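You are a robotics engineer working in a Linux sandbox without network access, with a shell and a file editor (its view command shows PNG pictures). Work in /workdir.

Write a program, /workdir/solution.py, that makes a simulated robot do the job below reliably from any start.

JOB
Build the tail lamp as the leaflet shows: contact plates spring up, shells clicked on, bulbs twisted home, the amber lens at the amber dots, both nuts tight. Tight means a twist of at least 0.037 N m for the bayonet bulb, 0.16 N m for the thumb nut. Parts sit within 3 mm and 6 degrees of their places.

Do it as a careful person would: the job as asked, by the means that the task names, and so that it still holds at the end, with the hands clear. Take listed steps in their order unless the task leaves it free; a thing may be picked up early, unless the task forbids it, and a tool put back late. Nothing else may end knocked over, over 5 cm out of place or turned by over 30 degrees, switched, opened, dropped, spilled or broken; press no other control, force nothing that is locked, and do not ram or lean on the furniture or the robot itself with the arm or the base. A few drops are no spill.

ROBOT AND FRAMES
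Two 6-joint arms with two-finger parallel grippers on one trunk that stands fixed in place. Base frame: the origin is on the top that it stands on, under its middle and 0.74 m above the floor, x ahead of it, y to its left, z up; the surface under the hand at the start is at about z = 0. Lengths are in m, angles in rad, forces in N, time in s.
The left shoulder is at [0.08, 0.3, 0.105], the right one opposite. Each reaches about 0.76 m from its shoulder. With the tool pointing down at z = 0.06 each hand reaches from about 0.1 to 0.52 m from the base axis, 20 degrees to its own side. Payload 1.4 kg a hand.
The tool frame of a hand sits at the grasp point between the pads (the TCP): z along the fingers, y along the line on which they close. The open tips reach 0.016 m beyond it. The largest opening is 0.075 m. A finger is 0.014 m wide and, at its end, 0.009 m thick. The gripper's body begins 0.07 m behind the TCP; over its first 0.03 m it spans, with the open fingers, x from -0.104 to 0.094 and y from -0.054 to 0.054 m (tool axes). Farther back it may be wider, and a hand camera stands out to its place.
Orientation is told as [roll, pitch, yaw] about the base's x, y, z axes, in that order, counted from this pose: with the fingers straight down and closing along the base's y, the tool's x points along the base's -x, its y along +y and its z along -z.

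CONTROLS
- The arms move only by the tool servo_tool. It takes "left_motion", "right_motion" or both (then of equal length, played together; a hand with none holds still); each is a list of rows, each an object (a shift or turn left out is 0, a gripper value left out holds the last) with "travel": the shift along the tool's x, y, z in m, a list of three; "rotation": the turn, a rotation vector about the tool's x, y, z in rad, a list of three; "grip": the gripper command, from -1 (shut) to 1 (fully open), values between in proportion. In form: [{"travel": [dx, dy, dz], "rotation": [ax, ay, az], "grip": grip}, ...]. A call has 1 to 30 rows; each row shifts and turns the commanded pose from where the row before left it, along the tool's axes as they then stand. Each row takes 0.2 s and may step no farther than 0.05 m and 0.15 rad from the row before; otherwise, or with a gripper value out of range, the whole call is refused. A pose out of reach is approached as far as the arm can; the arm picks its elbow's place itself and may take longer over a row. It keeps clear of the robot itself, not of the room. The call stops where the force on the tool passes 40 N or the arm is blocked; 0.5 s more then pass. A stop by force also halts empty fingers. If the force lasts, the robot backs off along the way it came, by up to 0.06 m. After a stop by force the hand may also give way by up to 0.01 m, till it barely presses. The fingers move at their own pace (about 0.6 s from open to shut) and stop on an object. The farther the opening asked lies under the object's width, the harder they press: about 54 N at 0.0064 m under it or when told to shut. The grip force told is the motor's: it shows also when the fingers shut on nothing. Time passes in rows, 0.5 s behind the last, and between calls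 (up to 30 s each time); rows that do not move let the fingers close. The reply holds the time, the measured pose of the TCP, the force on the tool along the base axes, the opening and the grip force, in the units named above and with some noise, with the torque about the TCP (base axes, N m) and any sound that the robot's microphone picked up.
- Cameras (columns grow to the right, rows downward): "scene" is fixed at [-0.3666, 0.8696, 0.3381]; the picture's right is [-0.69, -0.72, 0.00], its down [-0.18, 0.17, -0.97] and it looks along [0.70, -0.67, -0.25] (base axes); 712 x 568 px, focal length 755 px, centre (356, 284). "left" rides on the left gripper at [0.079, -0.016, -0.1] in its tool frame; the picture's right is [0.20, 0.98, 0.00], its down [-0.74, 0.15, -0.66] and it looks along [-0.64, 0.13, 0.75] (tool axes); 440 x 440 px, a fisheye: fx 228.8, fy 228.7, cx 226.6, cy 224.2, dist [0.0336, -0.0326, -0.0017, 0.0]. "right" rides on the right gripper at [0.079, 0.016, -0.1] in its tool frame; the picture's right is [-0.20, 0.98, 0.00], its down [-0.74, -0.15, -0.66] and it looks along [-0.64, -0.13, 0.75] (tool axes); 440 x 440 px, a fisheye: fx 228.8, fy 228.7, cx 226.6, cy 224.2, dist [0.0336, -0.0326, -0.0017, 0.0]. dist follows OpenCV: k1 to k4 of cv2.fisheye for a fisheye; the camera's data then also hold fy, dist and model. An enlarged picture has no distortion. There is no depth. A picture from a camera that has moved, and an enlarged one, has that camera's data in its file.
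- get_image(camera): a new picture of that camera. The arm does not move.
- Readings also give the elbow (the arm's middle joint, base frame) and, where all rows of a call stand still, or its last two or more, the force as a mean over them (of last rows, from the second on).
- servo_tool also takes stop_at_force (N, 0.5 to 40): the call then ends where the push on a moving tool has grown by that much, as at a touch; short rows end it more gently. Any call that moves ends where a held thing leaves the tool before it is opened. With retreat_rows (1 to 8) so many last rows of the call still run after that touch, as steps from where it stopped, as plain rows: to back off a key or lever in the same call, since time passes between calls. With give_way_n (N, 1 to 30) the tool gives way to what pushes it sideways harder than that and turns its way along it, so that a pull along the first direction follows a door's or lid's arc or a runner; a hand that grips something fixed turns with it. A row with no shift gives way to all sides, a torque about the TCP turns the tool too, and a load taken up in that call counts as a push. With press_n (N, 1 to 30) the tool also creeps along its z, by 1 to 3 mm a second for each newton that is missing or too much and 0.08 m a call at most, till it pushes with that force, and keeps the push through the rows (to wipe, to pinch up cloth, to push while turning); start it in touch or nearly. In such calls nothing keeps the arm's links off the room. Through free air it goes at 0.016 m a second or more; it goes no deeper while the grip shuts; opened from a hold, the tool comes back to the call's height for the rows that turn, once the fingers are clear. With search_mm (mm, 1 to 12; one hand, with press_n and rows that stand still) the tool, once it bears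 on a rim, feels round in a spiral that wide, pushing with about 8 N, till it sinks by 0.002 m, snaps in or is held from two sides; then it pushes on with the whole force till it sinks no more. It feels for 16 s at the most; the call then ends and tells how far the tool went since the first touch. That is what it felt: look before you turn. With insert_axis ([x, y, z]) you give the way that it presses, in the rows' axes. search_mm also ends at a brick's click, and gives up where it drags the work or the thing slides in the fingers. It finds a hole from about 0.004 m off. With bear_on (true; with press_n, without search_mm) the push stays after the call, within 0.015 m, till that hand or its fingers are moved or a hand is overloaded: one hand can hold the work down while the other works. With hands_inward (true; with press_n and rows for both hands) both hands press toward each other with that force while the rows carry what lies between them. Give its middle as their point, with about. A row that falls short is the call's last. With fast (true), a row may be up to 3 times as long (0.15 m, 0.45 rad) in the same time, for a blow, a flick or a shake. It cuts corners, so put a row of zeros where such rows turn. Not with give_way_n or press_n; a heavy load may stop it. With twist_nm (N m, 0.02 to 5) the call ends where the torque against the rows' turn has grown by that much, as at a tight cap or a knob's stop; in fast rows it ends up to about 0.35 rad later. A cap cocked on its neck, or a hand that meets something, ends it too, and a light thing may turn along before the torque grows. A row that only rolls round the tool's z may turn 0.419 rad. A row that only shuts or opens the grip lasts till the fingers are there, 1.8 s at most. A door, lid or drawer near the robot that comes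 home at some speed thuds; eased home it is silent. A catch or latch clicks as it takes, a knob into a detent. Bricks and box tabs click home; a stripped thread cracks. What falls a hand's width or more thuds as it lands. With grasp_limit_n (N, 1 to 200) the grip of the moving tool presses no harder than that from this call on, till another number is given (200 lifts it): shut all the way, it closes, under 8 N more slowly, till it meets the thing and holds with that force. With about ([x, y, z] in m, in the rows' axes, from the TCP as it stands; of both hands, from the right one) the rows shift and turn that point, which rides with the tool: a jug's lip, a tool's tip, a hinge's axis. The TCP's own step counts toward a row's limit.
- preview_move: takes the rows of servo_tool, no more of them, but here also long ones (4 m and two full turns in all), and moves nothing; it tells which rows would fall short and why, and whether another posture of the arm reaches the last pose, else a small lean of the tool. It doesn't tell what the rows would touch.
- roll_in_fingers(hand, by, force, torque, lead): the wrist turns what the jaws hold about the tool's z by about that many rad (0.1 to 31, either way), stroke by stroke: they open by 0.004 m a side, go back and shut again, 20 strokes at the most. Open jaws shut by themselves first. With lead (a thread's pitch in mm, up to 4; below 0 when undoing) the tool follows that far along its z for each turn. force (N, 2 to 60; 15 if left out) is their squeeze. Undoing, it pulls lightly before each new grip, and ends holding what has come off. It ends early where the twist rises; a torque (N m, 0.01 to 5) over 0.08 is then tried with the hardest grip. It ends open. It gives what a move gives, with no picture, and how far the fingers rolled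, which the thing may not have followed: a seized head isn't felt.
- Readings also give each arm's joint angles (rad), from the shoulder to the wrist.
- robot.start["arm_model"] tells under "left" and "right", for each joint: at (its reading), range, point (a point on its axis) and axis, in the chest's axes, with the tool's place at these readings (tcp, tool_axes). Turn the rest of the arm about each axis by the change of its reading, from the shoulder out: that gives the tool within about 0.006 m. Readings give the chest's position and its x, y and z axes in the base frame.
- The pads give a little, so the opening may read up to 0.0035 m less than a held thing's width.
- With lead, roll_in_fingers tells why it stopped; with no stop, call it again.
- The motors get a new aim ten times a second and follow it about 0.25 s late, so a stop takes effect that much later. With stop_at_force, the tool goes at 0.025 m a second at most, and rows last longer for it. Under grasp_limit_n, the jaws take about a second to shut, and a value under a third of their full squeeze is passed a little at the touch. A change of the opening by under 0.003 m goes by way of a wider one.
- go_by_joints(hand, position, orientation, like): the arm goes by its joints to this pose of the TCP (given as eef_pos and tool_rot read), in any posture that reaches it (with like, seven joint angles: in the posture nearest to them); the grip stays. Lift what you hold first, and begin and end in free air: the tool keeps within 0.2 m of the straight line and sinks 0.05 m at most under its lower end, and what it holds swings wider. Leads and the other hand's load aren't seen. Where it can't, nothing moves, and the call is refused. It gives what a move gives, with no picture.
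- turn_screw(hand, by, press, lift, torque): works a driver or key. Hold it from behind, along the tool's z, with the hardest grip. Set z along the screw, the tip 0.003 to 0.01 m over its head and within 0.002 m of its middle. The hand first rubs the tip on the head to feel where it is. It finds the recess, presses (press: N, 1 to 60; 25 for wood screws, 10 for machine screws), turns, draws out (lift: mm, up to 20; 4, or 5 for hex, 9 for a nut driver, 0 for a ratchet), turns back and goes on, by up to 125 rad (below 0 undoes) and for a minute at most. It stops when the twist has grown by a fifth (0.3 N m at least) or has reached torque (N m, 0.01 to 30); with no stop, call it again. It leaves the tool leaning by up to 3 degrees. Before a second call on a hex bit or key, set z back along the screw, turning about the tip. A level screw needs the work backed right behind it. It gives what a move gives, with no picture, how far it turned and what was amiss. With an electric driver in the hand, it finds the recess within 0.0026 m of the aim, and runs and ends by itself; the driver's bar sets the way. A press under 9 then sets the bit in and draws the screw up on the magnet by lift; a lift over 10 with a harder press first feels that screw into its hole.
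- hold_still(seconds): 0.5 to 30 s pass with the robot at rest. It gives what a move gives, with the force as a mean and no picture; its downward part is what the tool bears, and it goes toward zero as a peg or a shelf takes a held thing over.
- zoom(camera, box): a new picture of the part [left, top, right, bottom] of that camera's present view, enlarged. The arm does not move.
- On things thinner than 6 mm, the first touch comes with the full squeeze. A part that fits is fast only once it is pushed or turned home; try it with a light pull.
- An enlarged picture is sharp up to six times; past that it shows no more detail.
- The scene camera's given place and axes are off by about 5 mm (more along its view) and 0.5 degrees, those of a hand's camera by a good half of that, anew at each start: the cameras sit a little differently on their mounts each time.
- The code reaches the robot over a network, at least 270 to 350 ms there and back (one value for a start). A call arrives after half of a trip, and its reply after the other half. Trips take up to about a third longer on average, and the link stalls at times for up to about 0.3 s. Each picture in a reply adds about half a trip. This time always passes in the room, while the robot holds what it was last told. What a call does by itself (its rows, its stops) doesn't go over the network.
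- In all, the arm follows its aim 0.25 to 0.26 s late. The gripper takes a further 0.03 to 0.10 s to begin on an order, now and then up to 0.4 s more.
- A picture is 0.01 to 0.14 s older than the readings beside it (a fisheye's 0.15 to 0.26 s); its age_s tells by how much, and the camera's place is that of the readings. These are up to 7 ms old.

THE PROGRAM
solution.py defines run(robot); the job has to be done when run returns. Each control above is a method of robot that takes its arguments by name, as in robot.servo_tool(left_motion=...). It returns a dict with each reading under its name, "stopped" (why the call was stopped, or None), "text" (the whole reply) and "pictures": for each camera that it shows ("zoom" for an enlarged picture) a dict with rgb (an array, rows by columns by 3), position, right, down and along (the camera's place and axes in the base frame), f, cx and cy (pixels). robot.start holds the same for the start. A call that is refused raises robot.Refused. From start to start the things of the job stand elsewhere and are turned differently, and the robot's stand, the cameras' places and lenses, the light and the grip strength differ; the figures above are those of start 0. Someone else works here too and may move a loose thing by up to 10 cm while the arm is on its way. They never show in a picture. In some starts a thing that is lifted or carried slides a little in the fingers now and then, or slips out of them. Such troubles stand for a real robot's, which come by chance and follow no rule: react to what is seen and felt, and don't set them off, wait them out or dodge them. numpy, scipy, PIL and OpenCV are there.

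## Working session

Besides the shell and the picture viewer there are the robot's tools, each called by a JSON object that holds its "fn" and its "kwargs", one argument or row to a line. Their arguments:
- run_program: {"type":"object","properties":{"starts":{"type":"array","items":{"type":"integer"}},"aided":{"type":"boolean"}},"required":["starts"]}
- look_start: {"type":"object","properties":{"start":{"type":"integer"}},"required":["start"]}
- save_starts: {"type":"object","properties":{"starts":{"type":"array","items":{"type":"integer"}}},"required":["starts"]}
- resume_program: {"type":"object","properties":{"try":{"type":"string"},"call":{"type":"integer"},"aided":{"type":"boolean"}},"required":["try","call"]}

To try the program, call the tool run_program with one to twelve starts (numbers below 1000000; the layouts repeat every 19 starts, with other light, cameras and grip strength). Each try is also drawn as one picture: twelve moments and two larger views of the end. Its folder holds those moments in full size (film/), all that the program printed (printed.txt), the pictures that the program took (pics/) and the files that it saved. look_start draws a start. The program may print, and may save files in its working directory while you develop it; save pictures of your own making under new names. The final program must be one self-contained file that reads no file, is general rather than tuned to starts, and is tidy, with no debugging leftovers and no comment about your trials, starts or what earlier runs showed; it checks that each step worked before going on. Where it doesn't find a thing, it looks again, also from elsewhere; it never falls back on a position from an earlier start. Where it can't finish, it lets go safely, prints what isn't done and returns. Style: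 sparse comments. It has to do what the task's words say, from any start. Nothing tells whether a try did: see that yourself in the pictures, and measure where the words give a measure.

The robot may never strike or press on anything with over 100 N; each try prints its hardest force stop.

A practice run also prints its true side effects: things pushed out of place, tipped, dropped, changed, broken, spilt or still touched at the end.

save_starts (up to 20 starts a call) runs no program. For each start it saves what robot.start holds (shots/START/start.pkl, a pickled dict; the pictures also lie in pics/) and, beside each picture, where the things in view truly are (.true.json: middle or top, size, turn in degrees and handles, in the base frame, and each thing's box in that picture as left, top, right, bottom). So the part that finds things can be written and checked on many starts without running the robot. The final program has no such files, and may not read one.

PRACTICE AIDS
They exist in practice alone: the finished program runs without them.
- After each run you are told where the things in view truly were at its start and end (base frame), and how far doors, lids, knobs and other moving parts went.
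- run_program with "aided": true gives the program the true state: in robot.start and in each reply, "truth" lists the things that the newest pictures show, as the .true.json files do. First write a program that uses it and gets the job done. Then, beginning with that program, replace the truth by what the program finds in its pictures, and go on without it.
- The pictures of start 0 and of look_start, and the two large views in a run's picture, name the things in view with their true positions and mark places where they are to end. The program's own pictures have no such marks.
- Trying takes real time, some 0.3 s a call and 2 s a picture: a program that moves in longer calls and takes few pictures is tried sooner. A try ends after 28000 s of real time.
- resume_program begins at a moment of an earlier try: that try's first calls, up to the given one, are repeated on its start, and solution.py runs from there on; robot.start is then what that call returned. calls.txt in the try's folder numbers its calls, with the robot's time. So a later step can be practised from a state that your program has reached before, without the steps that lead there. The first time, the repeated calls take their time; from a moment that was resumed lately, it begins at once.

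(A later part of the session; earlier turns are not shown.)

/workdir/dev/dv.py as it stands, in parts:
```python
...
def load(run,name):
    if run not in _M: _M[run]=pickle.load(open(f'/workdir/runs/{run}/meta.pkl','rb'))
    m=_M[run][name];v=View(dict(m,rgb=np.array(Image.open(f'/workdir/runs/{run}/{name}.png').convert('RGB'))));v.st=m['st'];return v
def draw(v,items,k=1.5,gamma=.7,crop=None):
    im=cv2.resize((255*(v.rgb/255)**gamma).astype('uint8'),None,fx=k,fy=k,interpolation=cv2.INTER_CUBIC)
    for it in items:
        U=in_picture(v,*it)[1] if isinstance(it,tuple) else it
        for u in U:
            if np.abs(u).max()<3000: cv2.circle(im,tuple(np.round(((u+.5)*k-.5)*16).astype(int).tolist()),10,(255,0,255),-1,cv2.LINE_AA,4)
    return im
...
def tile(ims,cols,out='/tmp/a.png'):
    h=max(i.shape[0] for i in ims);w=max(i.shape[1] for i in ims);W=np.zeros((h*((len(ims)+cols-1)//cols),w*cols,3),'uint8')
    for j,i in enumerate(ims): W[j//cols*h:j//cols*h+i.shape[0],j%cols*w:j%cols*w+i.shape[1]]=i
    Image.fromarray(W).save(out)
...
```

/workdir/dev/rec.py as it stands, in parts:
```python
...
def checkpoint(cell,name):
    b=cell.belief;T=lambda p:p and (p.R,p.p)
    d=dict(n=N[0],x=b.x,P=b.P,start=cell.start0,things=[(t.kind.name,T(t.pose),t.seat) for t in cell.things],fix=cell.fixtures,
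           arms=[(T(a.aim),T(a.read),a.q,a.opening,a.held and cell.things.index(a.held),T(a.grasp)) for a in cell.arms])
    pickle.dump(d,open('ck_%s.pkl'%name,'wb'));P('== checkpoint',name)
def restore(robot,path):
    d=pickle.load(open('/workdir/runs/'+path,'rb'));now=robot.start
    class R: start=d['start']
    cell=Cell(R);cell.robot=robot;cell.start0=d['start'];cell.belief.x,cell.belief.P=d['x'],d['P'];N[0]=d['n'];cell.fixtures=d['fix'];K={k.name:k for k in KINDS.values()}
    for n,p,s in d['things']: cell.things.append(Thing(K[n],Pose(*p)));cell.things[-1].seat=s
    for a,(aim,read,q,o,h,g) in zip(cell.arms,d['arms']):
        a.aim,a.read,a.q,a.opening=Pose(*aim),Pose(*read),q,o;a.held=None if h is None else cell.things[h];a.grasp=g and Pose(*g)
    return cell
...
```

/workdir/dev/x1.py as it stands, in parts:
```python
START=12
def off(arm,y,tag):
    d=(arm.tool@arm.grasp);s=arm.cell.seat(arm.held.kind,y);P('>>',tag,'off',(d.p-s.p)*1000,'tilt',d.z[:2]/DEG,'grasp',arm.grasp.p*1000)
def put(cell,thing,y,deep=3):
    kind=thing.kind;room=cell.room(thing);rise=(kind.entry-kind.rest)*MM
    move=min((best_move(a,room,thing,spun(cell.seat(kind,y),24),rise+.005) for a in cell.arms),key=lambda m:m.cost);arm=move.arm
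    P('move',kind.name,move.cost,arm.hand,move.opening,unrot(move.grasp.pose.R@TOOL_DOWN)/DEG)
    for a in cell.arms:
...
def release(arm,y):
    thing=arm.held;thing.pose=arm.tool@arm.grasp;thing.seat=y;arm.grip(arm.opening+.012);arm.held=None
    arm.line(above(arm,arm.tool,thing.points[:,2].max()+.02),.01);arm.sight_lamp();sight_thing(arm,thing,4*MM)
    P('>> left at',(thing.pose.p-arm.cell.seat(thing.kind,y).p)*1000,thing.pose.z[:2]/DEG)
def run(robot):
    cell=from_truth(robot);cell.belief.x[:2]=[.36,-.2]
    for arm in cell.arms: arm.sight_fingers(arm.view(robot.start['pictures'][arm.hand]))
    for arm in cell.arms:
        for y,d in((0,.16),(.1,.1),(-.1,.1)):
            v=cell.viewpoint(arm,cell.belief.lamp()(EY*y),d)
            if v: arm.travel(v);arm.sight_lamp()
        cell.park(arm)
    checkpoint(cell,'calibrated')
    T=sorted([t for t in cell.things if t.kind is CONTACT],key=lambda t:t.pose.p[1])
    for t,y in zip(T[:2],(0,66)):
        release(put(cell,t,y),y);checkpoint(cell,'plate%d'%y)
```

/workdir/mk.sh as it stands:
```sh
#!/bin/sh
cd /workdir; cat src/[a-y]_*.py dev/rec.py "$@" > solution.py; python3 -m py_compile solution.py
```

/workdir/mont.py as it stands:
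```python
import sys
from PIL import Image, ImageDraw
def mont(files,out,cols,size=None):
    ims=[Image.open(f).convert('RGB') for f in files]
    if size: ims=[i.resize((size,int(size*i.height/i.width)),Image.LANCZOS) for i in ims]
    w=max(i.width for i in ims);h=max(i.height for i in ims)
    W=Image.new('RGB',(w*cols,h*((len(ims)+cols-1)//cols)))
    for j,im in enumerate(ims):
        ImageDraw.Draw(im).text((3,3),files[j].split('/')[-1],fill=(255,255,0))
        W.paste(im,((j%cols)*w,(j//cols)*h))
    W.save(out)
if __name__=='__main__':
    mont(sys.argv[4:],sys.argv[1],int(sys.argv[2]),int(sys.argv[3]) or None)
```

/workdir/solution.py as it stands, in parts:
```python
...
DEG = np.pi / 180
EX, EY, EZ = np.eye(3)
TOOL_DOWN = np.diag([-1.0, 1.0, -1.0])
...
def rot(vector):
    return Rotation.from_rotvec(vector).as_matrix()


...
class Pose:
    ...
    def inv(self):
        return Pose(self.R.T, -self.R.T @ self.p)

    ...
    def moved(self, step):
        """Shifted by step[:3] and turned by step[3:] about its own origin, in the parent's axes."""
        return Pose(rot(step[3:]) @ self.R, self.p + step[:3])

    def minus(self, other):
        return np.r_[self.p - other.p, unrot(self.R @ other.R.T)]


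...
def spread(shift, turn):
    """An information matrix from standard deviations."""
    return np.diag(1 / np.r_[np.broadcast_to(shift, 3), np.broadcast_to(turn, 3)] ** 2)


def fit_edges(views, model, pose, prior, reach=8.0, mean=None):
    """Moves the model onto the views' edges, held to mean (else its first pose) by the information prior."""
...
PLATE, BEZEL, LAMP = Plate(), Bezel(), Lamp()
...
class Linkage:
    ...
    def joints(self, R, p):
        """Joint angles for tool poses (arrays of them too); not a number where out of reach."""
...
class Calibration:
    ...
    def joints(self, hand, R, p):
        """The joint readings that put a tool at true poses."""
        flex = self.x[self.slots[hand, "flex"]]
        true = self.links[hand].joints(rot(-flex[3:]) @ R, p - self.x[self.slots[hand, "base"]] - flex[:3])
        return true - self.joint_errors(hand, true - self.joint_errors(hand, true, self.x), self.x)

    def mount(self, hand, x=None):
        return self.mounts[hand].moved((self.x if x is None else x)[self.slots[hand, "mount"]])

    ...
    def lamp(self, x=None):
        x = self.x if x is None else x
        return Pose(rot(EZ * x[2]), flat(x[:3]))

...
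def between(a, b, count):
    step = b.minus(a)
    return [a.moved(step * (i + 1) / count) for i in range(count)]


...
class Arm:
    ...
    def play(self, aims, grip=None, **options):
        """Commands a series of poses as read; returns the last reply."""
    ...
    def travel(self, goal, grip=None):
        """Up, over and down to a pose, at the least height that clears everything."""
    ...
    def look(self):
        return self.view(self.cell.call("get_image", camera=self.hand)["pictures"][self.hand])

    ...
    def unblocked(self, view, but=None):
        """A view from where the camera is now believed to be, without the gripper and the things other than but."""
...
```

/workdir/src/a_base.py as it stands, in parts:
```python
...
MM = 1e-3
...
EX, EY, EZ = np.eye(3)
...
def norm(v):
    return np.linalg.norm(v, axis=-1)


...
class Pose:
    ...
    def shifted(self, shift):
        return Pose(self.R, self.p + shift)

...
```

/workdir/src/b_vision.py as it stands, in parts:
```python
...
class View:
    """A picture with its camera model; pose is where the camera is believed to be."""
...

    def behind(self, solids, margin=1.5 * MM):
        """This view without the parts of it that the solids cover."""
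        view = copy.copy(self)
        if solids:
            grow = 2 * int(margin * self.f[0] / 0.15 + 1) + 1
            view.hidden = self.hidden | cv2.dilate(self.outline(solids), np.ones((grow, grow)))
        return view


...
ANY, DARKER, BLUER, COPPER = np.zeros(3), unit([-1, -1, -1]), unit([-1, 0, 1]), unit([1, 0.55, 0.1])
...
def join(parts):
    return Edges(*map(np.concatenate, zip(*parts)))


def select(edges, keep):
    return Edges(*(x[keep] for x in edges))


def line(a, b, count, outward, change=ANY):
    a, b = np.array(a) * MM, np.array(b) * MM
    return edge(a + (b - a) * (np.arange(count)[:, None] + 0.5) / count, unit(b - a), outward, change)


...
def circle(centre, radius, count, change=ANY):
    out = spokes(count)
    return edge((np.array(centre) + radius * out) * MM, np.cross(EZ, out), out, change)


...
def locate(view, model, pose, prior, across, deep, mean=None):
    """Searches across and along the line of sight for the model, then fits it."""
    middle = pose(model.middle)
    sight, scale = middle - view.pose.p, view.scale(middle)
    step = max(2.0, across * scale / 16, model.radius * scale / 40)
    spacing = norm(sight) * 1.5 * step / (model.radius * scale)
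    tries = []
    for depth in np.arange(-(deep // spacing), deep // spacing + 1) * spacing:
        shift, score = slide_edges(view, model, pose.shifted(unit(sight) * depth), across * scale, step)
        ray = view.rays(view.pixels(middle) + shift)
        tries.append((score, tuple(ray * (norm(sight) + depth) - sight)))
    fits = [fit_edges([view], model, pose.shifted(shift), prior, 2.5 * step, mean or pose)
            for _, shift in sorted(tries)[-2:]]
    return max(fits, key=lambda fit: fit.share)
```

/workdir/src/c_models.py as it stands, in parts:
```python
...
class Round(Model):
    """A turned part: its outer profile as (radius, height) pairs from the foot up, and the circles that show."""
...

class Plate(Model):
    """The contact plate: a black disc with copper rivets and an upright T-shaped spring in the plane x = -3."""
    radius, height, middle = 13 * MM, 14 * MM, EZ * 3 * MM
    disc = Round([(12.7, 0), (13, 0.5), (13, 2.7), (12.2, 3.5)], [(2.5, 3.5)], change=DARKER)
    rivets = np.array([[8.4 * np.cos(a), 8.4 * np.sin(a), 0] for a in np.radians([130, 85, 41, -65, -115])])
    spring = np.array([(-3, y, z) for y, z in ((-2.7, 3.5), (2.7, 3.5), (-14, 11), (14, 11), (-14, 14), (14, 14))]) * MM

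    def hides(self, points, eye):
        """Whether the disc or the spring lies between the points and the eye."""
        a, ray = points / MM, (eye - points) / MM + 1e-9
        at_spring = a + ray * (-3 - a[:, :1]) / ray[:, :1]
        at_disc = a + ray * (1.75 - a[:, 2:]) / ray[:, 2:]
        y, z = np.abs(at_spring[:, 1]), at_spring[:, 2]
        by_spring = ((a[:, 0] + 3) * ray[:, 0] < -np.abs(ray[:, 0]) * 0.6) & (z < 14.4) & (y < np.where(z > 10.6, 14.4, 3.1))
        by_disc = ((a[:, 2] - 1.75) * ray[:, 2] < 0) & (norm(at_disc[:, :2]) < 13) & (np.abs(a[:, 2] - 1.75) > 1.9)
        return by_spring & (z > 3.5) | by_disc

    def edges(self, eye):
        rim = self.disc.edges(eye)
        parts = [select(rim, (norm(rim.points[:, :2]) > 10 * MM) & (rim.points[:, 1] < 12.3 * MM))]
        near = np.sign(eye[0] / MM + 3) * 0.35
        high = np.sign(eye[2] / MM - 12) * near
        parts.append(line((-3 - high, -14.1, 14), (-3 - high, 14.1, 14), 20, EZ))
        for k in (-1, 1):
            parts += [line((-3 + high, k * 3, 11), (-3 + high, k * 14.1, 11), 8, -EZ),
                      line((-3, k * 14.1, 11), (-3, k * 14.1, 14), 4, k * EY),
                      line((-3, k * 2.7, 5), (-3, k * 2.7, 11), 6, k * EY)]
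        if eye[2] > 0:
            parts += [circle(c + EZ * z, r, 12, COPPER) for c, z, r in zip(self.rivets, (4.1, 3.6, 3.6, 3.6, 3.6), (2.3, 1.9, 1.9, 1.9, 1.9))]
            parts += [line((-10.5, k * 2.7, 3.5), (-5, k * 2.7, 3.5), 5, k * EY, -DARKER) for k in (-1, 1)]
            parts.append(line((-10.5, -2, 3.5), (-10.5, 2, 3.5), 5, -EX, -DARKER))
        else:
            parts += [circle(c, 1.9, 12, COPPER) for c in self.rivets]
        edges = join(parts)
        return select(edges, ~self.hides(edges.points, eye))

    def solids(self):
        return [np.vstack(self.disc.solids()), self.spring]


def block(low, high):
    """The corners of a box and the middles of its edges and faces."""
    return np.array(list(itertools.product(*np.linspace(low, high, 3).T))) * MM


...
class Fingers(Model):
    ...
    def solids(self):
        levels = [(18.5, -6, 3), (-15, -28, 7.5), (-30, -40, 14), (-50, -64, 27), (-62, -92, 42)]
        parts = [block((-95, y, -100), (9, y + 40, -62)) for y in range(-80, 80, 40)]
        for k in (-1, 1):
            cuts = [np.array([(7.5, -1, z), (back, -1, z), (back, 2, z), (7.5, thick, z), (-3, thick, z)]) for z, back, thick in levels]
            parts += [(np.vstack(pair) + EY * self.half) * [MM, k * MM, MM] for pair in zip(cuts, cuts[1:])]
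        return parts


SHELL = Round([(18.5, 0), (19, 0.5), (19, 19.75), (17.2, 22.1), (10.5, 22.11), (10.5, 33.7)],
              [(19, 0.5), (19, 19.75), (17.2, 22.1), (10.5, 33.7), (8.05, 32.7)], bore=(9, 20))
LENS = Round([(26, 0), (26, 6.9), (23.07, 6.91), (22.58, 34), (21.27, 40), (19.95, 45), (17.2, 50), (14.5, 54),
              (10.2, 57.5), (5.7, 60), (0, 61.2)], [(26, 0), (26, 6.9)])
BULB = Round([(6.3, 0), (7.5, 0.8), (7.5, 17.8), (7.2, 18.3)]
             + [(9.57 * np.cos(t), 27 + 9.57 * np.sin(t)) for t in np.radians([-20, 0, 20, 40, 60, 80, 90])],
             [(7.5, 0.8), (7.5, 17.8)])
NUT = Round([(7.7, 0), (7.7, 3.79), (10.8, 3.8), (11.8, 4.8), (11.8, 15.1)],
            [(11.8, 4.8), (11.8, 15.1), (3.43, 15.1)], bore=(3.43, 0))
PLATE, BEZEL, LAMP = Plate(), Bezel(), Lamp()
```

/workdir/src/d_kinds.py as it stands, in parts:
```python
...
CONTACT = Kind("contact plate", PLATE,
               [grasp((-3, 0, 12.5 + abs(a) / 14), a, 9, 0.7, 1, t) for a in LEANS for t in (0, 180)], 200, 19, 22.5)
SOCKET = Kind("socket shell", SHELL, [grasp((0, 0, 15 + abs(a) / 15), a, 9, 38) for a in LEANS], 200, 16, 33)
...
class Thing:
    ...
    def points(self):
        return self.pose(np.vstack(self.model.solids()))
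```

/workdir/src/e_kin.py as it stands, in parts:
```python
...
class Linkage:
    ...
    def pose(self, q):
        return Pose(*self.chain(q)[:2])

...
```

View /tmp/a.png

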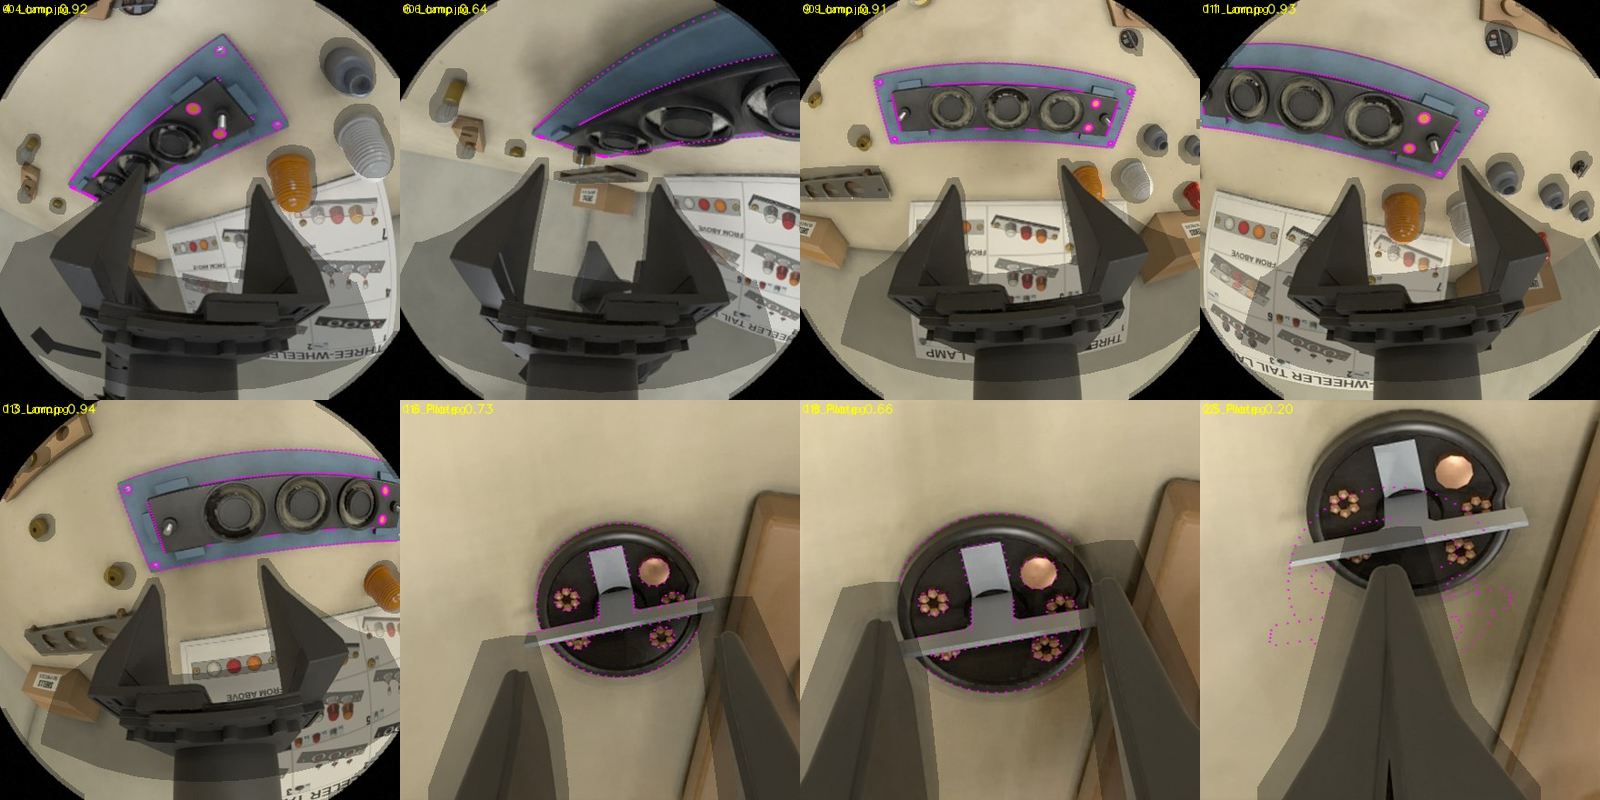

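```bash
cd /workdir && sed -i 's/for t in (0, 180)\], 200, 19/for t in (90, 270)], 200, 19/' src/d_kinds.py && python3 - <<'E'
s=open('dev/x1.py').read();i=s.index('def run(')
open('dev/xlib.py','w').write(s[:i].replace('START=12\n',''))
open('dev/x2.py','w').write('''START=12
def run(robot):
    cell=restore(robot,'009_start12/ck_calibrated.pkl')
    T=sorted([t for t in cell.things if t.kind is CONTACT],key=lambda t:t.pose.p[1])
    for t,y in zip(T[:2],(0,66)):
        release(put(cell,t,y),y);checkpoint(cell,'plate%d'%y)
''')
E
./mk.sh dev/xlib.py dev/x2.py
```

```text
(no output)
```

{"fn": "resume_program", "kwargs": {
  "try": "009_start12",
  "call": 14
}}

```text
start 12: the program ran to its end; ended at 117 s after 67 calls; force stops 0; side effects: none; picture: runs/010_start12/film.png
truly, at the start (base frame, m): bulb contact plate middle [0.31, 0.156, 0.007], turned -74.0 degrees; bulb contact plate middle [0.204, 0.115, 0.007], turned -71.0 degrees; bulb contact plate middle [0.247, -0.059, 0.007], turned 132.0 degrees; amber lens middle [0.478, -0.062, 0.031], turned 63.0 degrees; red lens middle [0.491, 0.249, 0.031], turned 111.0 degrees; white lens middle [0.459, 0.03, 0.031], turned -15.0 degrees; bezel middle [0.493, -0.535, 0.017], turned -90.0 degrees; socket shell middle [0.372, 0.262, 0.017], turned 43.0 degrees; bayonet bulb middle [0.224, -0.294, 0.019], turned -67.0 degrees; socket shell middle [0.372, 0.146, 0.017], turned 67.0 degrees; bayonet bulb middle [0.236, -0.445, 0.024], turned 94.0 degrees; socket shell middle [0.378, 0.035, 0.017], turned 118.0 degrees; bayonet bulb middle [0.076, -0.471, 0.019], turned 151.0 degrees; thumb nut middle [0.404, -0.409, 0.008], turned -3.0 degrees; thumb nut middle [0.313, -0.481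, 0.008], turned -180.0 degrees; tail lamp back middle [0.36, -0.2, 0.022], turned -90.0 degrees
truly, at the end (base frame, m): bulb contact plate middle [0.31, 0.156, 0.007], turned -74.0 degrees; bulb contact plate middle [0.359, -0.134, 0.027], turned -60.0 degrees; bulb contact plate middle [0.36, -0.199, 0.027], turned 105.0 degrees; amber lens middle [0.478, -0.062, 0.031], turned 63.0 degrees; red lens middle [0.491, 0.249, 0.031], turned 111.0 degrees; white lens middle [0.459, 0.03, 0.031], turned -15.0 degrees; bezel middle [0.493, -0.535, 0.017], turned -90.0 degrees; socket shell middle [0.372, 0.262, 0.017], turned 43.0 degrees; bayonet bulb middle [0.224, -0.294, 0.019], turned -67.0 degrees; socket shell middle [0.372, 0.146, 0.017], turned 67.0 degrees; socket shell middle [0.378, 0.035, 0.017], turned 118.0 degrees; bayonet bulb middle [0.076, -0.471, 0.019], turned 151.0 degrees; thumb nut middle [0.404, -0.409, 0.008], turned -3.0 degrees; thumb nut middle [0.313, -0.481, 0.008], turned -180.0 degrees; tail lamp back middle [0.36, -0.199, 0.022], turned -90.0 degrees; plate board middle [0.193, -0.026, 0.009], turned -68.0 degrees
```

```bash
cd /workdir && cat runs/010_start12/log.txt | cut -c1-200; python3 mont.py /tmp/a.png 5 320 $(ls runs/010_start12/fit/*late.jpg | tail -15)
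```

```text
14 move contact plate 1.6757057138538762 right 0.0247 [ -0.  -0. -90.]
15   servo r 19 t38 [248.  -64.9  51.2] F [-2  0  1] w24.3   
16    fit Plate 0.70 130 [247.6 -59.5   1.9] d [ 0.6 -0.5  1.9  0.7 -0.2 -0.9]
17   servo r 1 t40 [248.2 -65.   32.8] F [0 0 2] w24.3   
18    fit Plate 0.66 114 [247.2 -59.7   2.2] d [-0.4 -0.2  0.3  0.3 -0.1  0.1]
19   servo r 2 t42 [251.1 -63.2  25.1] F [0 0 2] w24.3   
20   servo r 1 t43 [250.4 -62.4  23.2] F [1 0 2] w24.3   
21   servo r 1 t44 [249.2 -62.9  22.3] F [3 4 4] w24.2   
22   servo r 1 t45 [249.1 -62.8  22.5] F [ 0 -1 -1] w24.3   
23   servo r 1 t46 [249.  -60.7  23.4] F [-2 -3  0] w0.0 {'grasp_limit_n': 200}  
24   servo r 3 t48 [249.4 -60.6  40.7] F [ 1  0 -3] w0.0   
25    fit Plate 0.74 51 [245.9 -58.3  20.9] d [-0.4 -0.2  1.  -0.2  0.2  0.4]
26   servo r 12 t52 [ 360.5 -207.9   56.3] F [0 0 2] w0.0   
27    fit Lamp 0.91 313 [ 359.1 -204.2    0.2] d [-1.3  0.7  0.2  0.1  0.2  0. ]
28    fit Plate 0.44 32 [ 362.6 -205.9   35.5] d [-0.2 -1.5  0.1 -0.2  1.5 -0.4]
28 >> look off [ 2.3 -0.9 16.5] tilt [0.8 0.2] grasp [ 0.9  1.7 20.4]
29   servo r 1 t55 [ 358.9 -208.2   49. ] F [6 2 1] w0.0   
30   servo r 1 t56 [ 361.4 -205.8   49.6] F [6 2 1] w0.0   
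31   servo r 1 t57 [ 361.9 -206.9   50.7] F [ 3  1 -1] w0.0   
32    fit Lamp 0.88 302 [ 359.8 -205.2    0.9] d [-0.5 -0.3  0.9  0.   0.  -0.1]
33    fit Plate 0.46 33 [ 361.7 -204.7   30.1] d [ 0.1 -0.1  0.1  0.  -0.4  0.4]
33 >> look off [ 1.3  0.2 11.1] tilt [-0.8 -0.1] grasp [ 0.8  1.6 20.3]
34   servo r 1 t60 [ 360.6 -207.4   47. ] F [0 0 0] w0.0   
35   servo r 1 t61 [ 362.2 -205.6   45.1] F [-4 -2 -1] w0.0   
36   servo r 1 t62 [ 360.5 -207.3   43.9] F [ 4  1 -1] w0.0   
37   servo r 1 t63 [ 361.5 -206.1   44.5] F [-4 -1 -2] w0.0   
38    fit Lamp 0.87 295 [ 359.3 -204.6    0.1] d [-1.1  0.3  0.1  0.1  0.1  0. ]
39    fit Plate 0.36 25 [ 361.7 -204.6   27. ] d [ 0.  -0.1  2.   0.3  0.8  0.1]
39 >> last off [1.3 0.4 5.9] tilt [-0.3  0. ] grasp [ 0.8  1.6 20.3]
40   servo r 1 t66 [ 362.5 -207.1   44.5] F [0 1 0] w0.0   
41   servo r 1 t67 [ 361.9 -206.6   44.7] F [ 2  1 -2] w0.0   
42   servo r 1 t68 [ 361.1 -206.1   44.4] F [4 0 0] w0.0   
42 == checkpoint over_plate_0
43   servo r 5 t70 [ 359.6 -206.7   40.4] F [ 2 -1  6] w0.0 {'stop_at_force': 14}  
43 >> down off [-1.6 -0.4  1.1] tilt [0.2 0.2] grasp [ 0.8  1.6 20.3]
44    fit Lamp 0.84 285 [ 359.5 -204.1   -0.6] d [-0.9  0.8 -0.6  0.1  0.2  0.2]
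45    fit Plate 0.48 34 [ 358.4 -206.    22.6] d [-1.  -0.3  2.1 -1.6  0.6 -0.1]
45 >> downlook off [-1.9 -1.1  3.6] tilt [0.6 2. ] grasp [ 1.8  1.5 18.1]
46   servo r 1 t73 [ 360.6 -208.9   40.5] F [-4 -2  5] w12.2   
47   servo r 4 t75 [ 361.6 -207.1   67.4] F [ 1  0 -3] w12.2   
48    fit Lamp 0.83 283 [ 359.6 -204.7    0.9] d [-0.7  0.2  0.9  0.   0.   0. ]
49    fit Plate 0.37 64 [ 358.1 -203.9   22.7] d [-0.3  2.1  0.1 -0.   0.   0.1]
49 >> left at [-1.9 -1.1  3.6] [0.6 2. ]
49 == checkpoint plate0
49 move contact plate 1.848649176240154 right 0.0247 [ 7.9 -7.9 89.8]
50   servo r 14 t81 [199.4 113.   52.9] F [0 0 2] w24.7   
51    fit Plate 0.73 139 [210.8 118.6   5.4] d [ 6.8  3.6  5.4  1.3 -0.1 -1.3]
52   servo r 1 t83 [209.3 117.9  36.6] F [-1  0  3] w24.7   
53    fit Plate 0.64 118 [211.1 117.6   6.1] d [ 0.3 -1.   0.7  0.3  0.1 -0.1]
54   servo r 2 t85 [208.4 119.4  29.2] F [-1  0  3] w24.7   
55   servo r 1 t86 [208.6 119.5  28.8] F [-2 -5  2] w0.2 {'grasp_limit_n': 200}  
56   servo r 3 t88 [210.3 123.2  45.9] F [-1 -4 -2] w0.2   
57    fit Plate 0.65 56 [210.9 120.3  23.8] d [-0.9 -0.2 -0.5 -0.3  0.5 -0.1]
58   servo r 16 t92 [ 357.7 -138.8   57.7] F [0 0 2] w0.2   
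59    fit Lamp 0.88 238 [ 360.7 -202.8   -0.3] d [ 0.4  2.1 -0.3  0.4 -0.1 -0.1]
60    fit Plate 0.47 42 [ 361.4 -141.9   34.1] d [ 0.3  0.1 -0.7  0.4 -2.3 -0.5]
60 >> look off [ 0.3 -2.8 15.1] tilt [-2.9  0.1] grasp [ 3.1 -2.9 23.1]
61   servo r 1 t95 [ 363.1 -135.2   52.5] F [-6 -2 -2] w0.2   
62   servo r 1 t96 [ 359.2 -136.2   53.3] F [-3 -2 -1] w0.2   
63    fit Lamp 0.94 252 [ 359.8 -204.7    0.2] d [-0.2  0.4  0.2  0.1 -0.1 -0.1]
64    fit Plate 0.48 43 [ 358.9 -138.8   30.2] d [ 0.1  0.  -0.3 -0.5  0.3 -0.3]
64 >> look off [-2.2  0.4 11.2] tilt [0.9 0.6] grasp [ 3.  -2.9 23.4]
65   servo r 1 t99 [ 357.2 -138.7   47.1] F [4 4 1] w0.2   
66   servo r 1 t100 [ 360.  -137.7   47.6] F [6 3 1] w0.2   
67   servo r 1 t101 [ 360.2 -136.6   47.5] F [5 3 0] w0.2   
68   servo r 1 t102 [ 362.  -136.3   49.8] F [0 0 0] w0.2   
69    fit Lamp 0.92 242 [ 359.7 -205.    -0.1] d [-0.2  0.2 -0.1  0.  -0.  -0.1]
70    fit Plate 0.44 39 [ 363.4 -138.1   26.4] d [ 0.1  0.  -0.1 -0.3 -0.1 -0. ]
70 >> last off [2.3 1.2 7.4] tilt [-0.6  0. ] grasp [ 2.9 -3.  23.5]
71   servo r 1 t105 [ 361.2 -138.3   48.5] F [1 0 2] w0.2   
72   servo r 1 t106 [ 359.3 -137.5   47.4] F [3 0 0] w0.2   
73   servo r 1 t107 [ 358.9 -138.3   47.6] F [ 0  0 -1] w0.2   
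74   servo r 1 t108 [ 358.  -136.7   47.8] F [-3 -2 -1] w0.2   
74 == checkpoint over_plate_66
75   servo r 5 t110 [ 358.3 -137.7   43.5] F [2 0 7] w0.2 {'stop_at_force': 14}  
75 >> down off [-1.1 -0.1  0.7] tilt [ 0.1 -0.2] grasp [ 2.9 -3.  23.5]
76    fit Lamp 0.88 230 [ 359.6 -204.9   -0.4] d [-0.4  0.4 -0.4  0.   0.   0. ]
77    fit Plate 0.57 50 [ 359.3 -139.8   21.4] d [-0.5 -0.3  0.8 -0.7  1.8  0.6]
77 >> downlook off [-1.8 -0.4  2.4] tilt [1.8 0.6] grasp [ 3.4 -2.9 22.7]
78   servo r 1 t113 [ 358.7 -137.9   42.8] F [-1 -1  3] w12.1   
79   servo r 4 t115 [ 360.  -136.6   68.9] F [ 0  0 -2] w12.1   
80    fit Lamp 0.94 252 [ 360.5 -204.7    0.4] d [ 0.6  0.7  0.4  0.1 -0.2  0.1]
81    fit Plate 0.56 108 [ 359.  -139.8   22.2] d [-0.3 -0.   0.8  0.2 -0.1  0.1]
81 >> left at [-2.  -0.4  3.2] [1.6 0.4]
81 == checkpoint plate66
```

View /tmp/a.png

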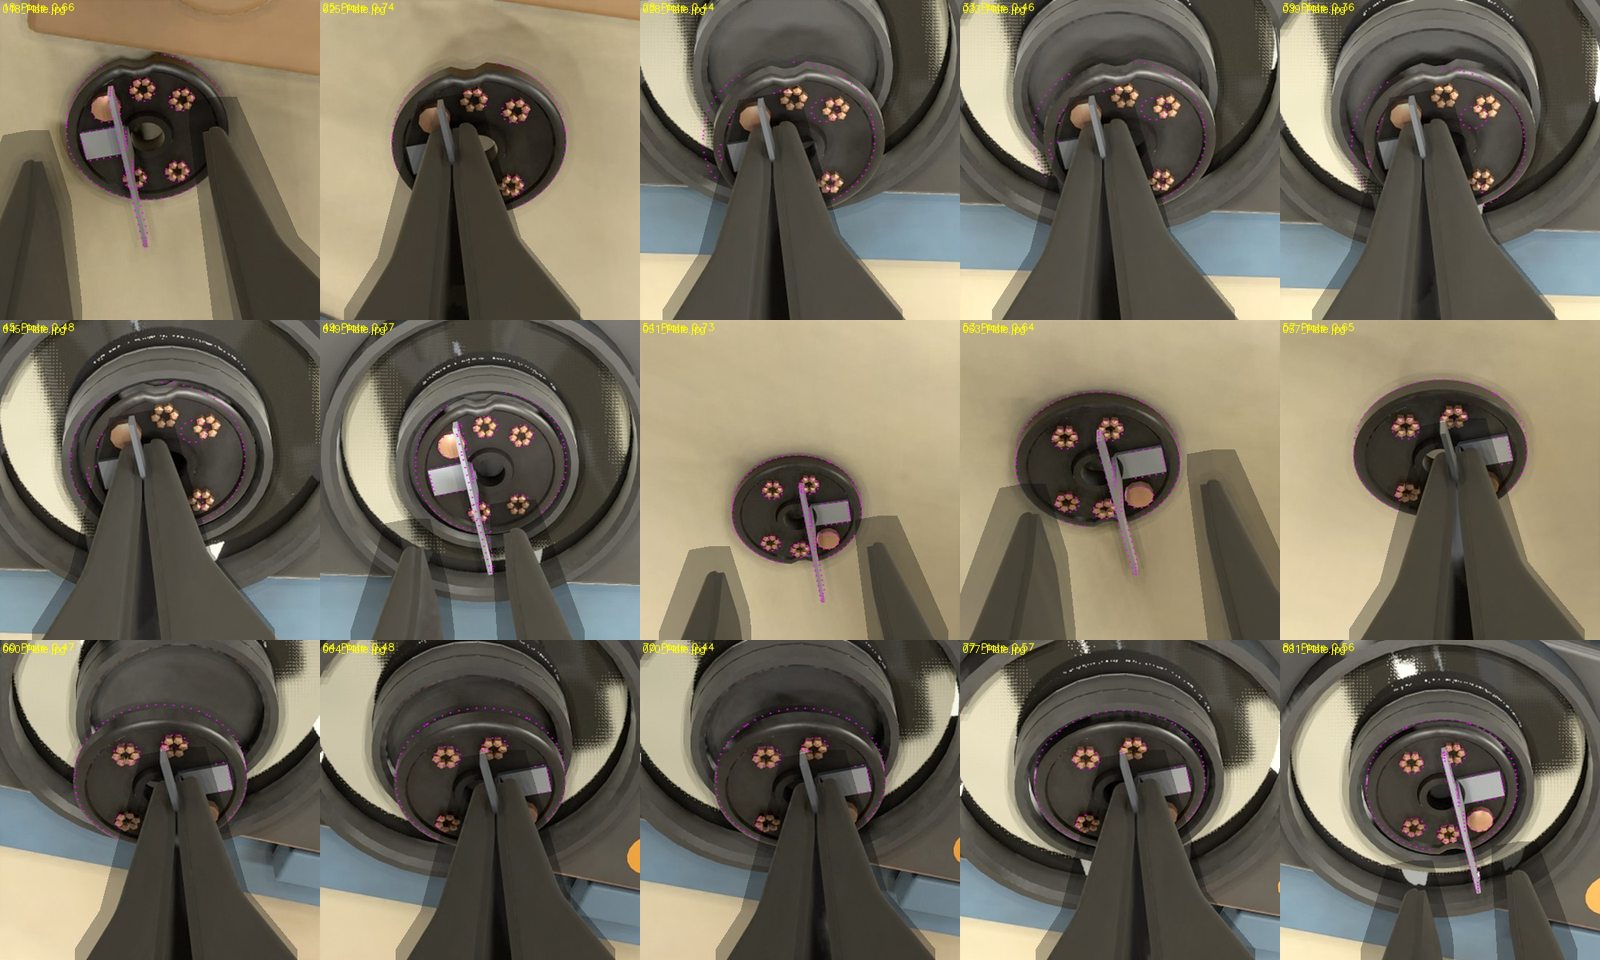

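```bash
cd /workdir
cat > dev/x3.py <<'E'
START=12
DB=np.radians([.3,.5,.6,1.1,.7,1.2])
def run(robot):
    cell=restore(robot,'010_start12/ck_plate66.pkl');arm=cell.arms[1];rng=np.random.default_rng(0)
    T=Pose(rot(EZ*.3)@TOOL_DOWN,[.36,-.22,.075]);arm.travel(T);A=arm.aim;qa=arm.link.joints(A.R,A.p);out=[]
    S=np.array([1,1,-1,1,1,1])
    seqs={'plain':[0,0],'d1':[1.8,-1.55,1.3,-1.05,.8,-.55,.3,0],'d2':list(np.repeat([1.5,-1.2,.9,-.6,.3],2))+[0],'d3':[2.5,-2.2,1.9,-1.6,1.3,-1,.7,-.4,0],'d4':[1,-1,1,-1,1,-1,.5,0]}
    for name,seq in seqs.items():
        E=[]
        for i in range(7):
            away=A.moved(rng.normal(size=6)*[.006,.006,.006,.02,.02,.02])
            arm.play([away,away]+between(away,A,2)+[arm.link.pose(qa+a*DB*S) for a in seq]);e=arm.read.minus(A)/SC
            v=arm.unblocked(arm.look());f=fit_edges([v],LAMP,cell.belief.lamp(),spread(.005,.02),6);cam=(f.pose.inv@v.pose@cell.belief.mount('right').inv).p*1000
            E.append(np.r_[e,(arm.q-qa)/DEG,cam,(cam-(cell.belief.lamp().inv@arm.tool).p*1000)])
        E=np.array(E);print(name,'mean',E.mean(0)[:12],'\n   std',E.std(0).round(2).tolist())
E
./mk.sh dev/xlib.py dev/x3.py
```

```text
(no output)
```

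{"fn": "resume_program", "kwargs": {
  "try": "010_start12",
  "call": 81
}}

```text
start 12: the program ran to its end; ended at 255 s after 71 calls; force stops 0; side effects: none; picture: runs/011_start12/film.png
truly, at the start (base frame, m): bulb contact plate middle [0.31, 0.156, 0.007], turned -74.0 degrees; bulb contact plate middle [0.204, 0.115, 0.007], turned -71.0 degrees; bulb contact plate middle [0.247, -0.059, 0.007], turned 132.0 degrees; amber lens middle [0.478, -0.062, 0.031], turned 63.0 degrees; red lens middle [0.491, 0.249, 0.031], turned 111.0 degrees; white lens middle [0.459, 0.03, 0.031], turned -15.0 degrees; bezel middle [0.493, -0.535, 0.017], turned -90.0 degrees; socket shell middle [0.372, 0.262, 0.017], turned 43.0 degrees; bayonet bulb middle [0.224, -0.294, 0.019], turned -67.0 degrees; socket shell middle [0.372, 0.146, 0.017], turned 67.0 degrees; bayonet bulb middle [0.236, -0.445, 0.024], turned 94.0 degrees; socket shell middle [0.378, 0.035, 0.017], turned 118.0 degrees; bayonet bulb middle [0.076, -0.471, 0.019], turned 151.0 degrees; thumb nut middle [0.404, -0.409, 0.008], turned -3.0 degrees; thumb nut middle [0.313, -0.481, 0.008], turned -180.0 degrees; tail lamp back middle [0.36, -0.2, 0.022], turned -90.0 degrees
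truly, at the end (base frame, m): bulb contact plate middle [0.31, 0.156, 0.007], turned -74.0 degrees; bulb contact plate middle [0.359, -0.134, 0.027], turned -60.0 degrees; bulb contact plate middle [0.359, -0.199, 0.027], turned 105.0 degrees; amber lens middle [0.478, -0.062, 0.031], turned 63.0 degrees; red lens middle [0.491, 0.249, 0.031], turned 111.0 degrees; white lens middle [0.459, 0.03, 0.031], turned -15.0 degrees; bezel middle [0.493, -0.535, 0.017], turned -90.0 degrees; socket shell middle [0.372, 0.262, 0.017], turned 43.0 degrees; bayonet bulb middle [0.224, -0.294, 0.019], turned -67.0 degrees; socket shell middle [0.372, 0.146, 0.017], turned 67.0 degrees; socket shell middle [0.378, 0.035, 0.017], turned 118.0 degrees; bayonet bulb middle [0.076, -0.471, 0.019], turned 151.0 degrees; thumb nut middle [0.404, -0.409, 0.008], turned -3.0 degrees; thumb nut middle [0.313, -0.481, 0.008], turned -180.0 degrees; tail lamp back middle [0.36, -0.2, 0.022], turned -90.0 degrees; plate board middle [0.193, -0.026, 0.009], turned -68.0 degrees
plain mean [ 2.4  1.1 -2.4  0.2 -0.5  0.   0.1  0.   0.4 -0.9  0.   0.1] 
   std [0.98, 0.8, 0.81, 0.41, 0.15, 0.29, 0.1, 0.19, 0.13, 0.16, 0.37, 0.26, 1.25, 0.83, 1.01, 0.38, 0.63, 0.25]
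d1 mean [ 2.4  0.6 -2.3  0.2 -0.2 -0.   0.   0.3 -0.  -0.6  0.1  0. ] 
   std [0.54, 0.58, 0.67, 0.1, 0.13, 0.11, 0.1, 0.11, 0.1, 0.09, 0.07, 0.04, 0.51, 0.43, 0.66, 0.18, 0.32, 0.23]
d2 mean [ 2.6  0.3 -2.7  0.2 -0.3  0.2 -0.   0.3  0.1 -0.7  0.1 -0.2] 
   std [0.47, 0.23, 0.63, 0.03, 0.18, 0.14, 0.06, 0.14, 0.12, 0.1, 0.03, 0.07, 0.36, 0.25, 0.75, 0.15, 0.33, 0.18]
d3 mean [ 1.3  0.3 -3.3  0.1 -0.2  0.1  0.1  0.1  0.5 -0.9 -0.  -0. ] 
   std [0.67, 0.43, 0.71, 0.08, 0.13, 0.05, 0.04, 0.17, 0.28, 0.17, 0.05, 0.06, 0.68, 0.31, 0.74, 0.25, 0.32, 0.16]
d4 mean [ 1.5  0.4 -3.4 -0.  -0.3  0.1  0.1  0.1  0.5 -0.9 -0.1  0. ] 
   std [0.37, 0.45, 0.49, 0.12, 0.16, 0.1, 0.09, 0.11, 0.14, 0.12, 0.15, 0.11, 0.34, 0.38, 0.51, 0.12, 0.19, 0.14]
```

```bash
cd /workdir && ls runs/010_start12/pics | tr '\n' ' ' | cut -c1-400; echo; cat runs/010_start12/pics/*_right.json | head -c 500; echo; sed -n '13,17p' runs/010_start12/calls.txt
python3 - <<'E'
p='/workdir/src/c_models.py';s=open(p).read()
i=s.index('class Plate(');j=s.index('def block(')
s=s[:i]+'''class Plate(Model):
    """The contact plate: a black disc with copper rivets and an upright T-shaped spring in the plane x = -3."""
    radius, height, middle = 13.25 * MM, 14.2 * MM, EZ * 3 * MM
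    disc = Round([(12.95, 0), (13.25, 0.5), (13.25, 2.8), (12.4, 3.6)], [(2.5, 3.6)], change=DARKER)
    rivets = np.array([[8.57 * np.cos(a), 8.57 * np.sin(a), 0] for a in np.radians([130, 85, 41, -65, -115])])
    spring = np.array([(-3, k * y, z) for k in (-1, 1) for y, z in ((2.75, 3.6), (14.3, 11.1), (14.3, 14.2))]) * MM

    def hides(self, points, eye):
        """Whether the disc or the spring lies between the points and the eye."""
        a, ray = points / MM, (eye - points) / MM + 1e-9
        at_spring = a + ray * (-3 - a[:, :1]) / ray[:, :1]
        at_disc = a + ray * (1.8 - a[:, 2:]) / ray[:, 2:]
        y, z = np.abs(at_spring[:, 1]), at_spring[:, 2]
        behind_spring = (a[:, 0] + 3) * np.sign(ray[:, 0]) < -0.6
        behind_disc = (a[:, 2] - 1.8) * np.sign(ray[:, 2]) < -1.9
        return (behind_spring & (z > 3.6) & (z < 14.6) & (y < np.where(z > 10.7, 14.7, 3.1))
                | behind_disc & (norm(at_disc[:, :2]) < 13.5))

    def edges(self, eye):
        rim = self.disc.edges(eye)
        parts = [select(rim, (norm(rim.points[:, :2]) > 10 * MM) & (rim.points[:, 1] < 12.5 * MM))]
        face = np.sign(eye[0] / MM + 3) * np.sign(eye[2] / MM - 12) * 0.35
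        parts.append(line((-3 - face, -14.3, 14.2), (-3 - face, 14.3, 14.2), 20, EZ))
        for k in (-1, 1):
            parts += [line((-3 + face, k * 3, 11.1), (-3 + face, k * 14.3, 11.1), 8, -EZ),
                      line((-3, k * 14.3, 11.1), (-3, k * 14.3, 14.2), 4, k * EY),
                      line((-3, k * 2.75, 5), (-3, k * 2.75, 11), 6, k * EY)]
        if eye[2] > 0:
            parts += [circle(self.rivets[0] + EZ * 4.2, 2.35, 20, COPPER), line((-10.8, -2, 3.6), (-10.8, 2, 3.6), 8, -EX, -DARKER)]
            parts += [circle(centre + EZ * 3.7, 1.95, 20, COPPER) for centre in self.rivets[1:]]
            parts += [line((-10.8, k * 2.75, 3.6), (-5, k * 2.75, 3.6), 8, k * EY, -DARKER) for k in (-1, 1)]
        else:
            parts += [circle(centre, 1.9, 20, COPPER) for centre in self.rivets]
        edges = join(parts)
        return select(edges, ~self.hides(edges.points, eye))

    def solids(self):
        return [np.vstack(self.disc.solids()), self.spring]


'''+s[j:]
s=s.replace("levels = [(18.5, -6, 3), (-15, -28, 7.5), (-30, -40, 14), (-50, -64, 27), (-62, -92, 42)]","levels = [(18.5, -4, 2.2), (-12.5, -27, 6.8), (-27, -39, 12.5), (-48, -64, 26), (-62, -92, 42)]")
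s=s.replace("[(7.5, -1, z), (back, -1, z), (back, 2, z), (7.5, thick, z), (-3, thick, z)]","[(front, -0.7, z), (back, -0.7, z), (back, 1, z), (front, thick, z), (0, thick, z)]").replace("for z, back, thick in levels]","\n                    for (z, back, thick), front in zip(levels, (5, 7, 7.2, 8, 8))]").replace("z)]) \n","z)])\n")
open(p,'w').write(s)
p='/workdir/src/b_vision.py';s=open(p).read()
s=s.replace('''    def behind(self, solids, margin=1.5 * MM):''','''    def behind(self, solids):''').replace("grow = 2 * int(margin * self.f[0] / 0.15 + 1) + 1","grow = 2 * int(self.f[0] / 400 + 2) + 1")
s=s.replace('''    fits = [fit_edges([view], model, pose.shifted(shift), prior, 2.5 * step, mean or pose)
            for _, shift in sorted(tries)[-2:]]
    return max(fits, key=lambda fit: fit.share)
''','''    shifts = [np.zeros(3)] + [shift for _, shift in sorted(tries)[-2:]]
    fits = [fit_edges([view], model, pose.shifted(shift), prior, 2.5 * step, mean or pose) for shift in shifts]
    most = max(fit.count / (fit.share + 1e-9) for fit in fits)
    return max(fits, key=lambda fit: fit.share * most + fit.count)
''')
open(p,'w').write(s)
E
cat >> dev/dv.py <<'E'
MODELS=dict(shell=SHELL,lens=LENS,bulb=BULB,nut=NUT,Plate=PLATE,Bezel=BEZEL,Lamp=LAMP)
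def pic(run,n):
    f=[x for x in glob.glob(f'/workdir/runs/{run}/pics/{n:03d}_*.png')][0]
    return View(dict(json.load(open(f[:-4]+'.json')),rgb=np.array(Image.open(f).convert('RGB'))))
def case(path):
    run=path.split('/')[-3];n,name=path.split('/')[-1][:-4].split('_');d=pickle.load(open(path,'rb'));v=pic(run,int(n));v.pose=Pose(d[0],d[1])
    v.hidden=np.unpackbits(d[6])[:v.hidden.size].reshape(v.hidden.shape);v.n=int(n)
    return v,MODELS.get(name),Pose(d[2],d[3]),Pose(d[4],d[5]),d[7],d[8],d[9]
SC=np.array([MM]*3+[DEG]*3)
E
cat > dev/m16.py <<'E'
from dv import *
ims=[]
for f in sorted(glob.glob('../runs/010_start12/fit/*Plate.pkl')):
    v,m,F,P,pr,a,d=case(f);r=locate(v,m,P,pr,a,d);print(v.n,'%.2f'%r.share,r.count,r.pose.p*1000,r.pose.minus(P)/SC);ims.append(draw(v,[(m,r.pose)],k=.72))
tile(ims[2:12],5)
E
cd dev; python3 m16.py
```

```text
022_zoom.json 022_zoom.png 024_zoom.json 024_zoom.png 032_zoom.json 032_zoom.png 035_right.json 035_right.png 036_zoom.json 036_zoom.png 041_right.json 041_right.png 042_zoom.json 042_zoom.png 048_right.json 048_right.png 049_zoom.json 049_zoom.png 055_right.json 055_right.png 056_zoom.json 056_zoom.png 060_right.json 060_right.png 061_zoom.json 061_zoom.png 064_zoom.json 064_zoom.png 066_zoom.jso

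{"position": [0.2837, -0.2079, 0.1522], "right": [-0.0853, 0.9963, 0.0099], "down": [0.7429, 0.0569, 0.667], "along": [0.6641, 0.0642, -0.7449], "f": 228.8, "cx": 226.6, "cy": 224.2, "fy": 228.7, "dist": [0.0336, -0.0326, -0.0017, 0.0], "model": "fisheye", "age_s": 0.224}{"position": [0.28, -0.208, 0.1456], "right": [-0.0885, 0.996, 0.0147], "down": [0.7282, 0.0546, 0.6832], "along": [0.6796, 0.0711, -0.7301], "f": 228.8, "cx": 226.6, "cy": 224.2, "fy": 228.7, "dist": [0.0336, -0.0326, -0.0017, 
13 27.9 s get_image
14 31.9 s servo_tool
15 37.6 s servo_tool
16 38.1 s zoom
17 39.6 s servo_toolTraceback (most recent call last):
  File "/workdir/dev/m16.py", line 4, in <module>
    v,m,F,P,pr,a,d=case(f);r=locate(v,m,P,pr,a,d);print(v.n,'%.2f'%r.share,r.count,r.pose.p*1000,r.pose.minus(P)/SC);ims.append(draw(v,[(m,r.pose)],k=.72))
                   ~~~~^^^
  File "/workdir/dev/dv.py", line 51, in case
    run=path.split('/')[-3];n,name=path.split('/')[-1][:-4].split('_');d=pickle.load(open(path,'rb'));v=pic(run,int(n));v.pose=Pose(d[0],d[1])
                                                                                                        ~~~^^^^^^^^^^^^
  File "/workdir/dev/dv.py", line 48, in pic
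    f=[x for x in glob.glob(f'/workdir/runs/{run}/pics/{n:03d}_*.png')][0]
      ~~~~~~~~~~~~~~~~~~~~~~~~~~~~~~~~~~~~~~~~~~~~~~~~~~~~~~~~~~~~~~~~~^^^
IndexError: list index out of range
```

```bash
cd /workdir && python3 - <<'E'
p='dev/dv.py';s=open(p).read()
s=s.replace('''    f=[x for x in glob.glob(f'/workdir/runs/{run}/pics/{n:03d}_*.png')][0]
''','''    calls=[int(l.split()[0]) for l in open(f'/workdir/runs/{run}/calls.txt') if l.split()[-1] in('zoom','get_image')]
    fs=[x for x in sorted(glob.glob(f'/workdir/runs/{run}/pics/*.png'),key=lambda x:int(x.split('/')[-1].split('_')[0]))];f=fs[calls.index(n)-len(calls)]
''')
open(p,'w').write(s)
E
cd dev; python3 m16.py
```

```text
16 0.73 170 [248.77 -58.74  -0.73] [ 1.77  0.26 -0.73  0.68  0.04 -0.96]
18 0.72 156 [248.3  -58.97   0.05] [ 0.69  0.54 -1.83  0.44  0.22  0.01]
25 0.72 61 [247.23 -57.39  18.4 ] [ 0.97  0.76 -1.5  -0.25 -0.11 -0.17]
28 0.57 51 [ 362.04 -204.47   36.  ] [-0.74 -0.16  0.6  -1.09  1.99 -1.06]
33 0.49 45 [ 360.99 -203.32   30.46] [-0.64  1.33  0.51 -0.64  0.65 -0.46]
39 0.43 37 [ 362.33 -202.78   23.41] [ 0.62  1.69 -1.52  0.2   0.1  -1.19]
45 0.51 44 [ 360.09 -203.85   19.45] [ 0.77  1.82 -1.05  0.27 -2.18 -0.2 ]
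49 0.42 90 [ 358.69 -203.82   21.93] [ 0.34  2.16 -0.7   0.09  0.02 -0.11]
51 0.76 182 [212.69 119.01   2.97] [ 8.69  4.01  2.97  1.07  0.   -1.46]
53 0.69 162 [212.72 117.83   4.05] [ 1.91 -0.79 -1.36  0.21  0.01 -0.24]
57 0.61 65 [212.95 120.63  21.52] [ 1.14  0.16 -2.79 -0.31 -0.17 -0.45]
60 0.51 56 [ 362.82 -141.53   32.65] [ 1.63  0.52 -2.13 -0.3  -0.28 -0.28]
64 0.59 64 [ 359.75 -138.7    29.19] [ 0.96  0.18 -1.25 -0.91  2.6   0.  ]
70 0.47 53 [ 365.2  -137.5    24.26] [ 1.87  0.59 -2.25  0.43 -0.17  0.17]
77 0.53 57 [ 359.59 -139.59   20.96] [-0.22 -0.1   0.34 -0.51  2.94  0.65]
81 0.57 139 [ 359.98 -139.52   20.87] [ 0.68  0.25 -0.52 -0.2  -0.32  0.15]
```

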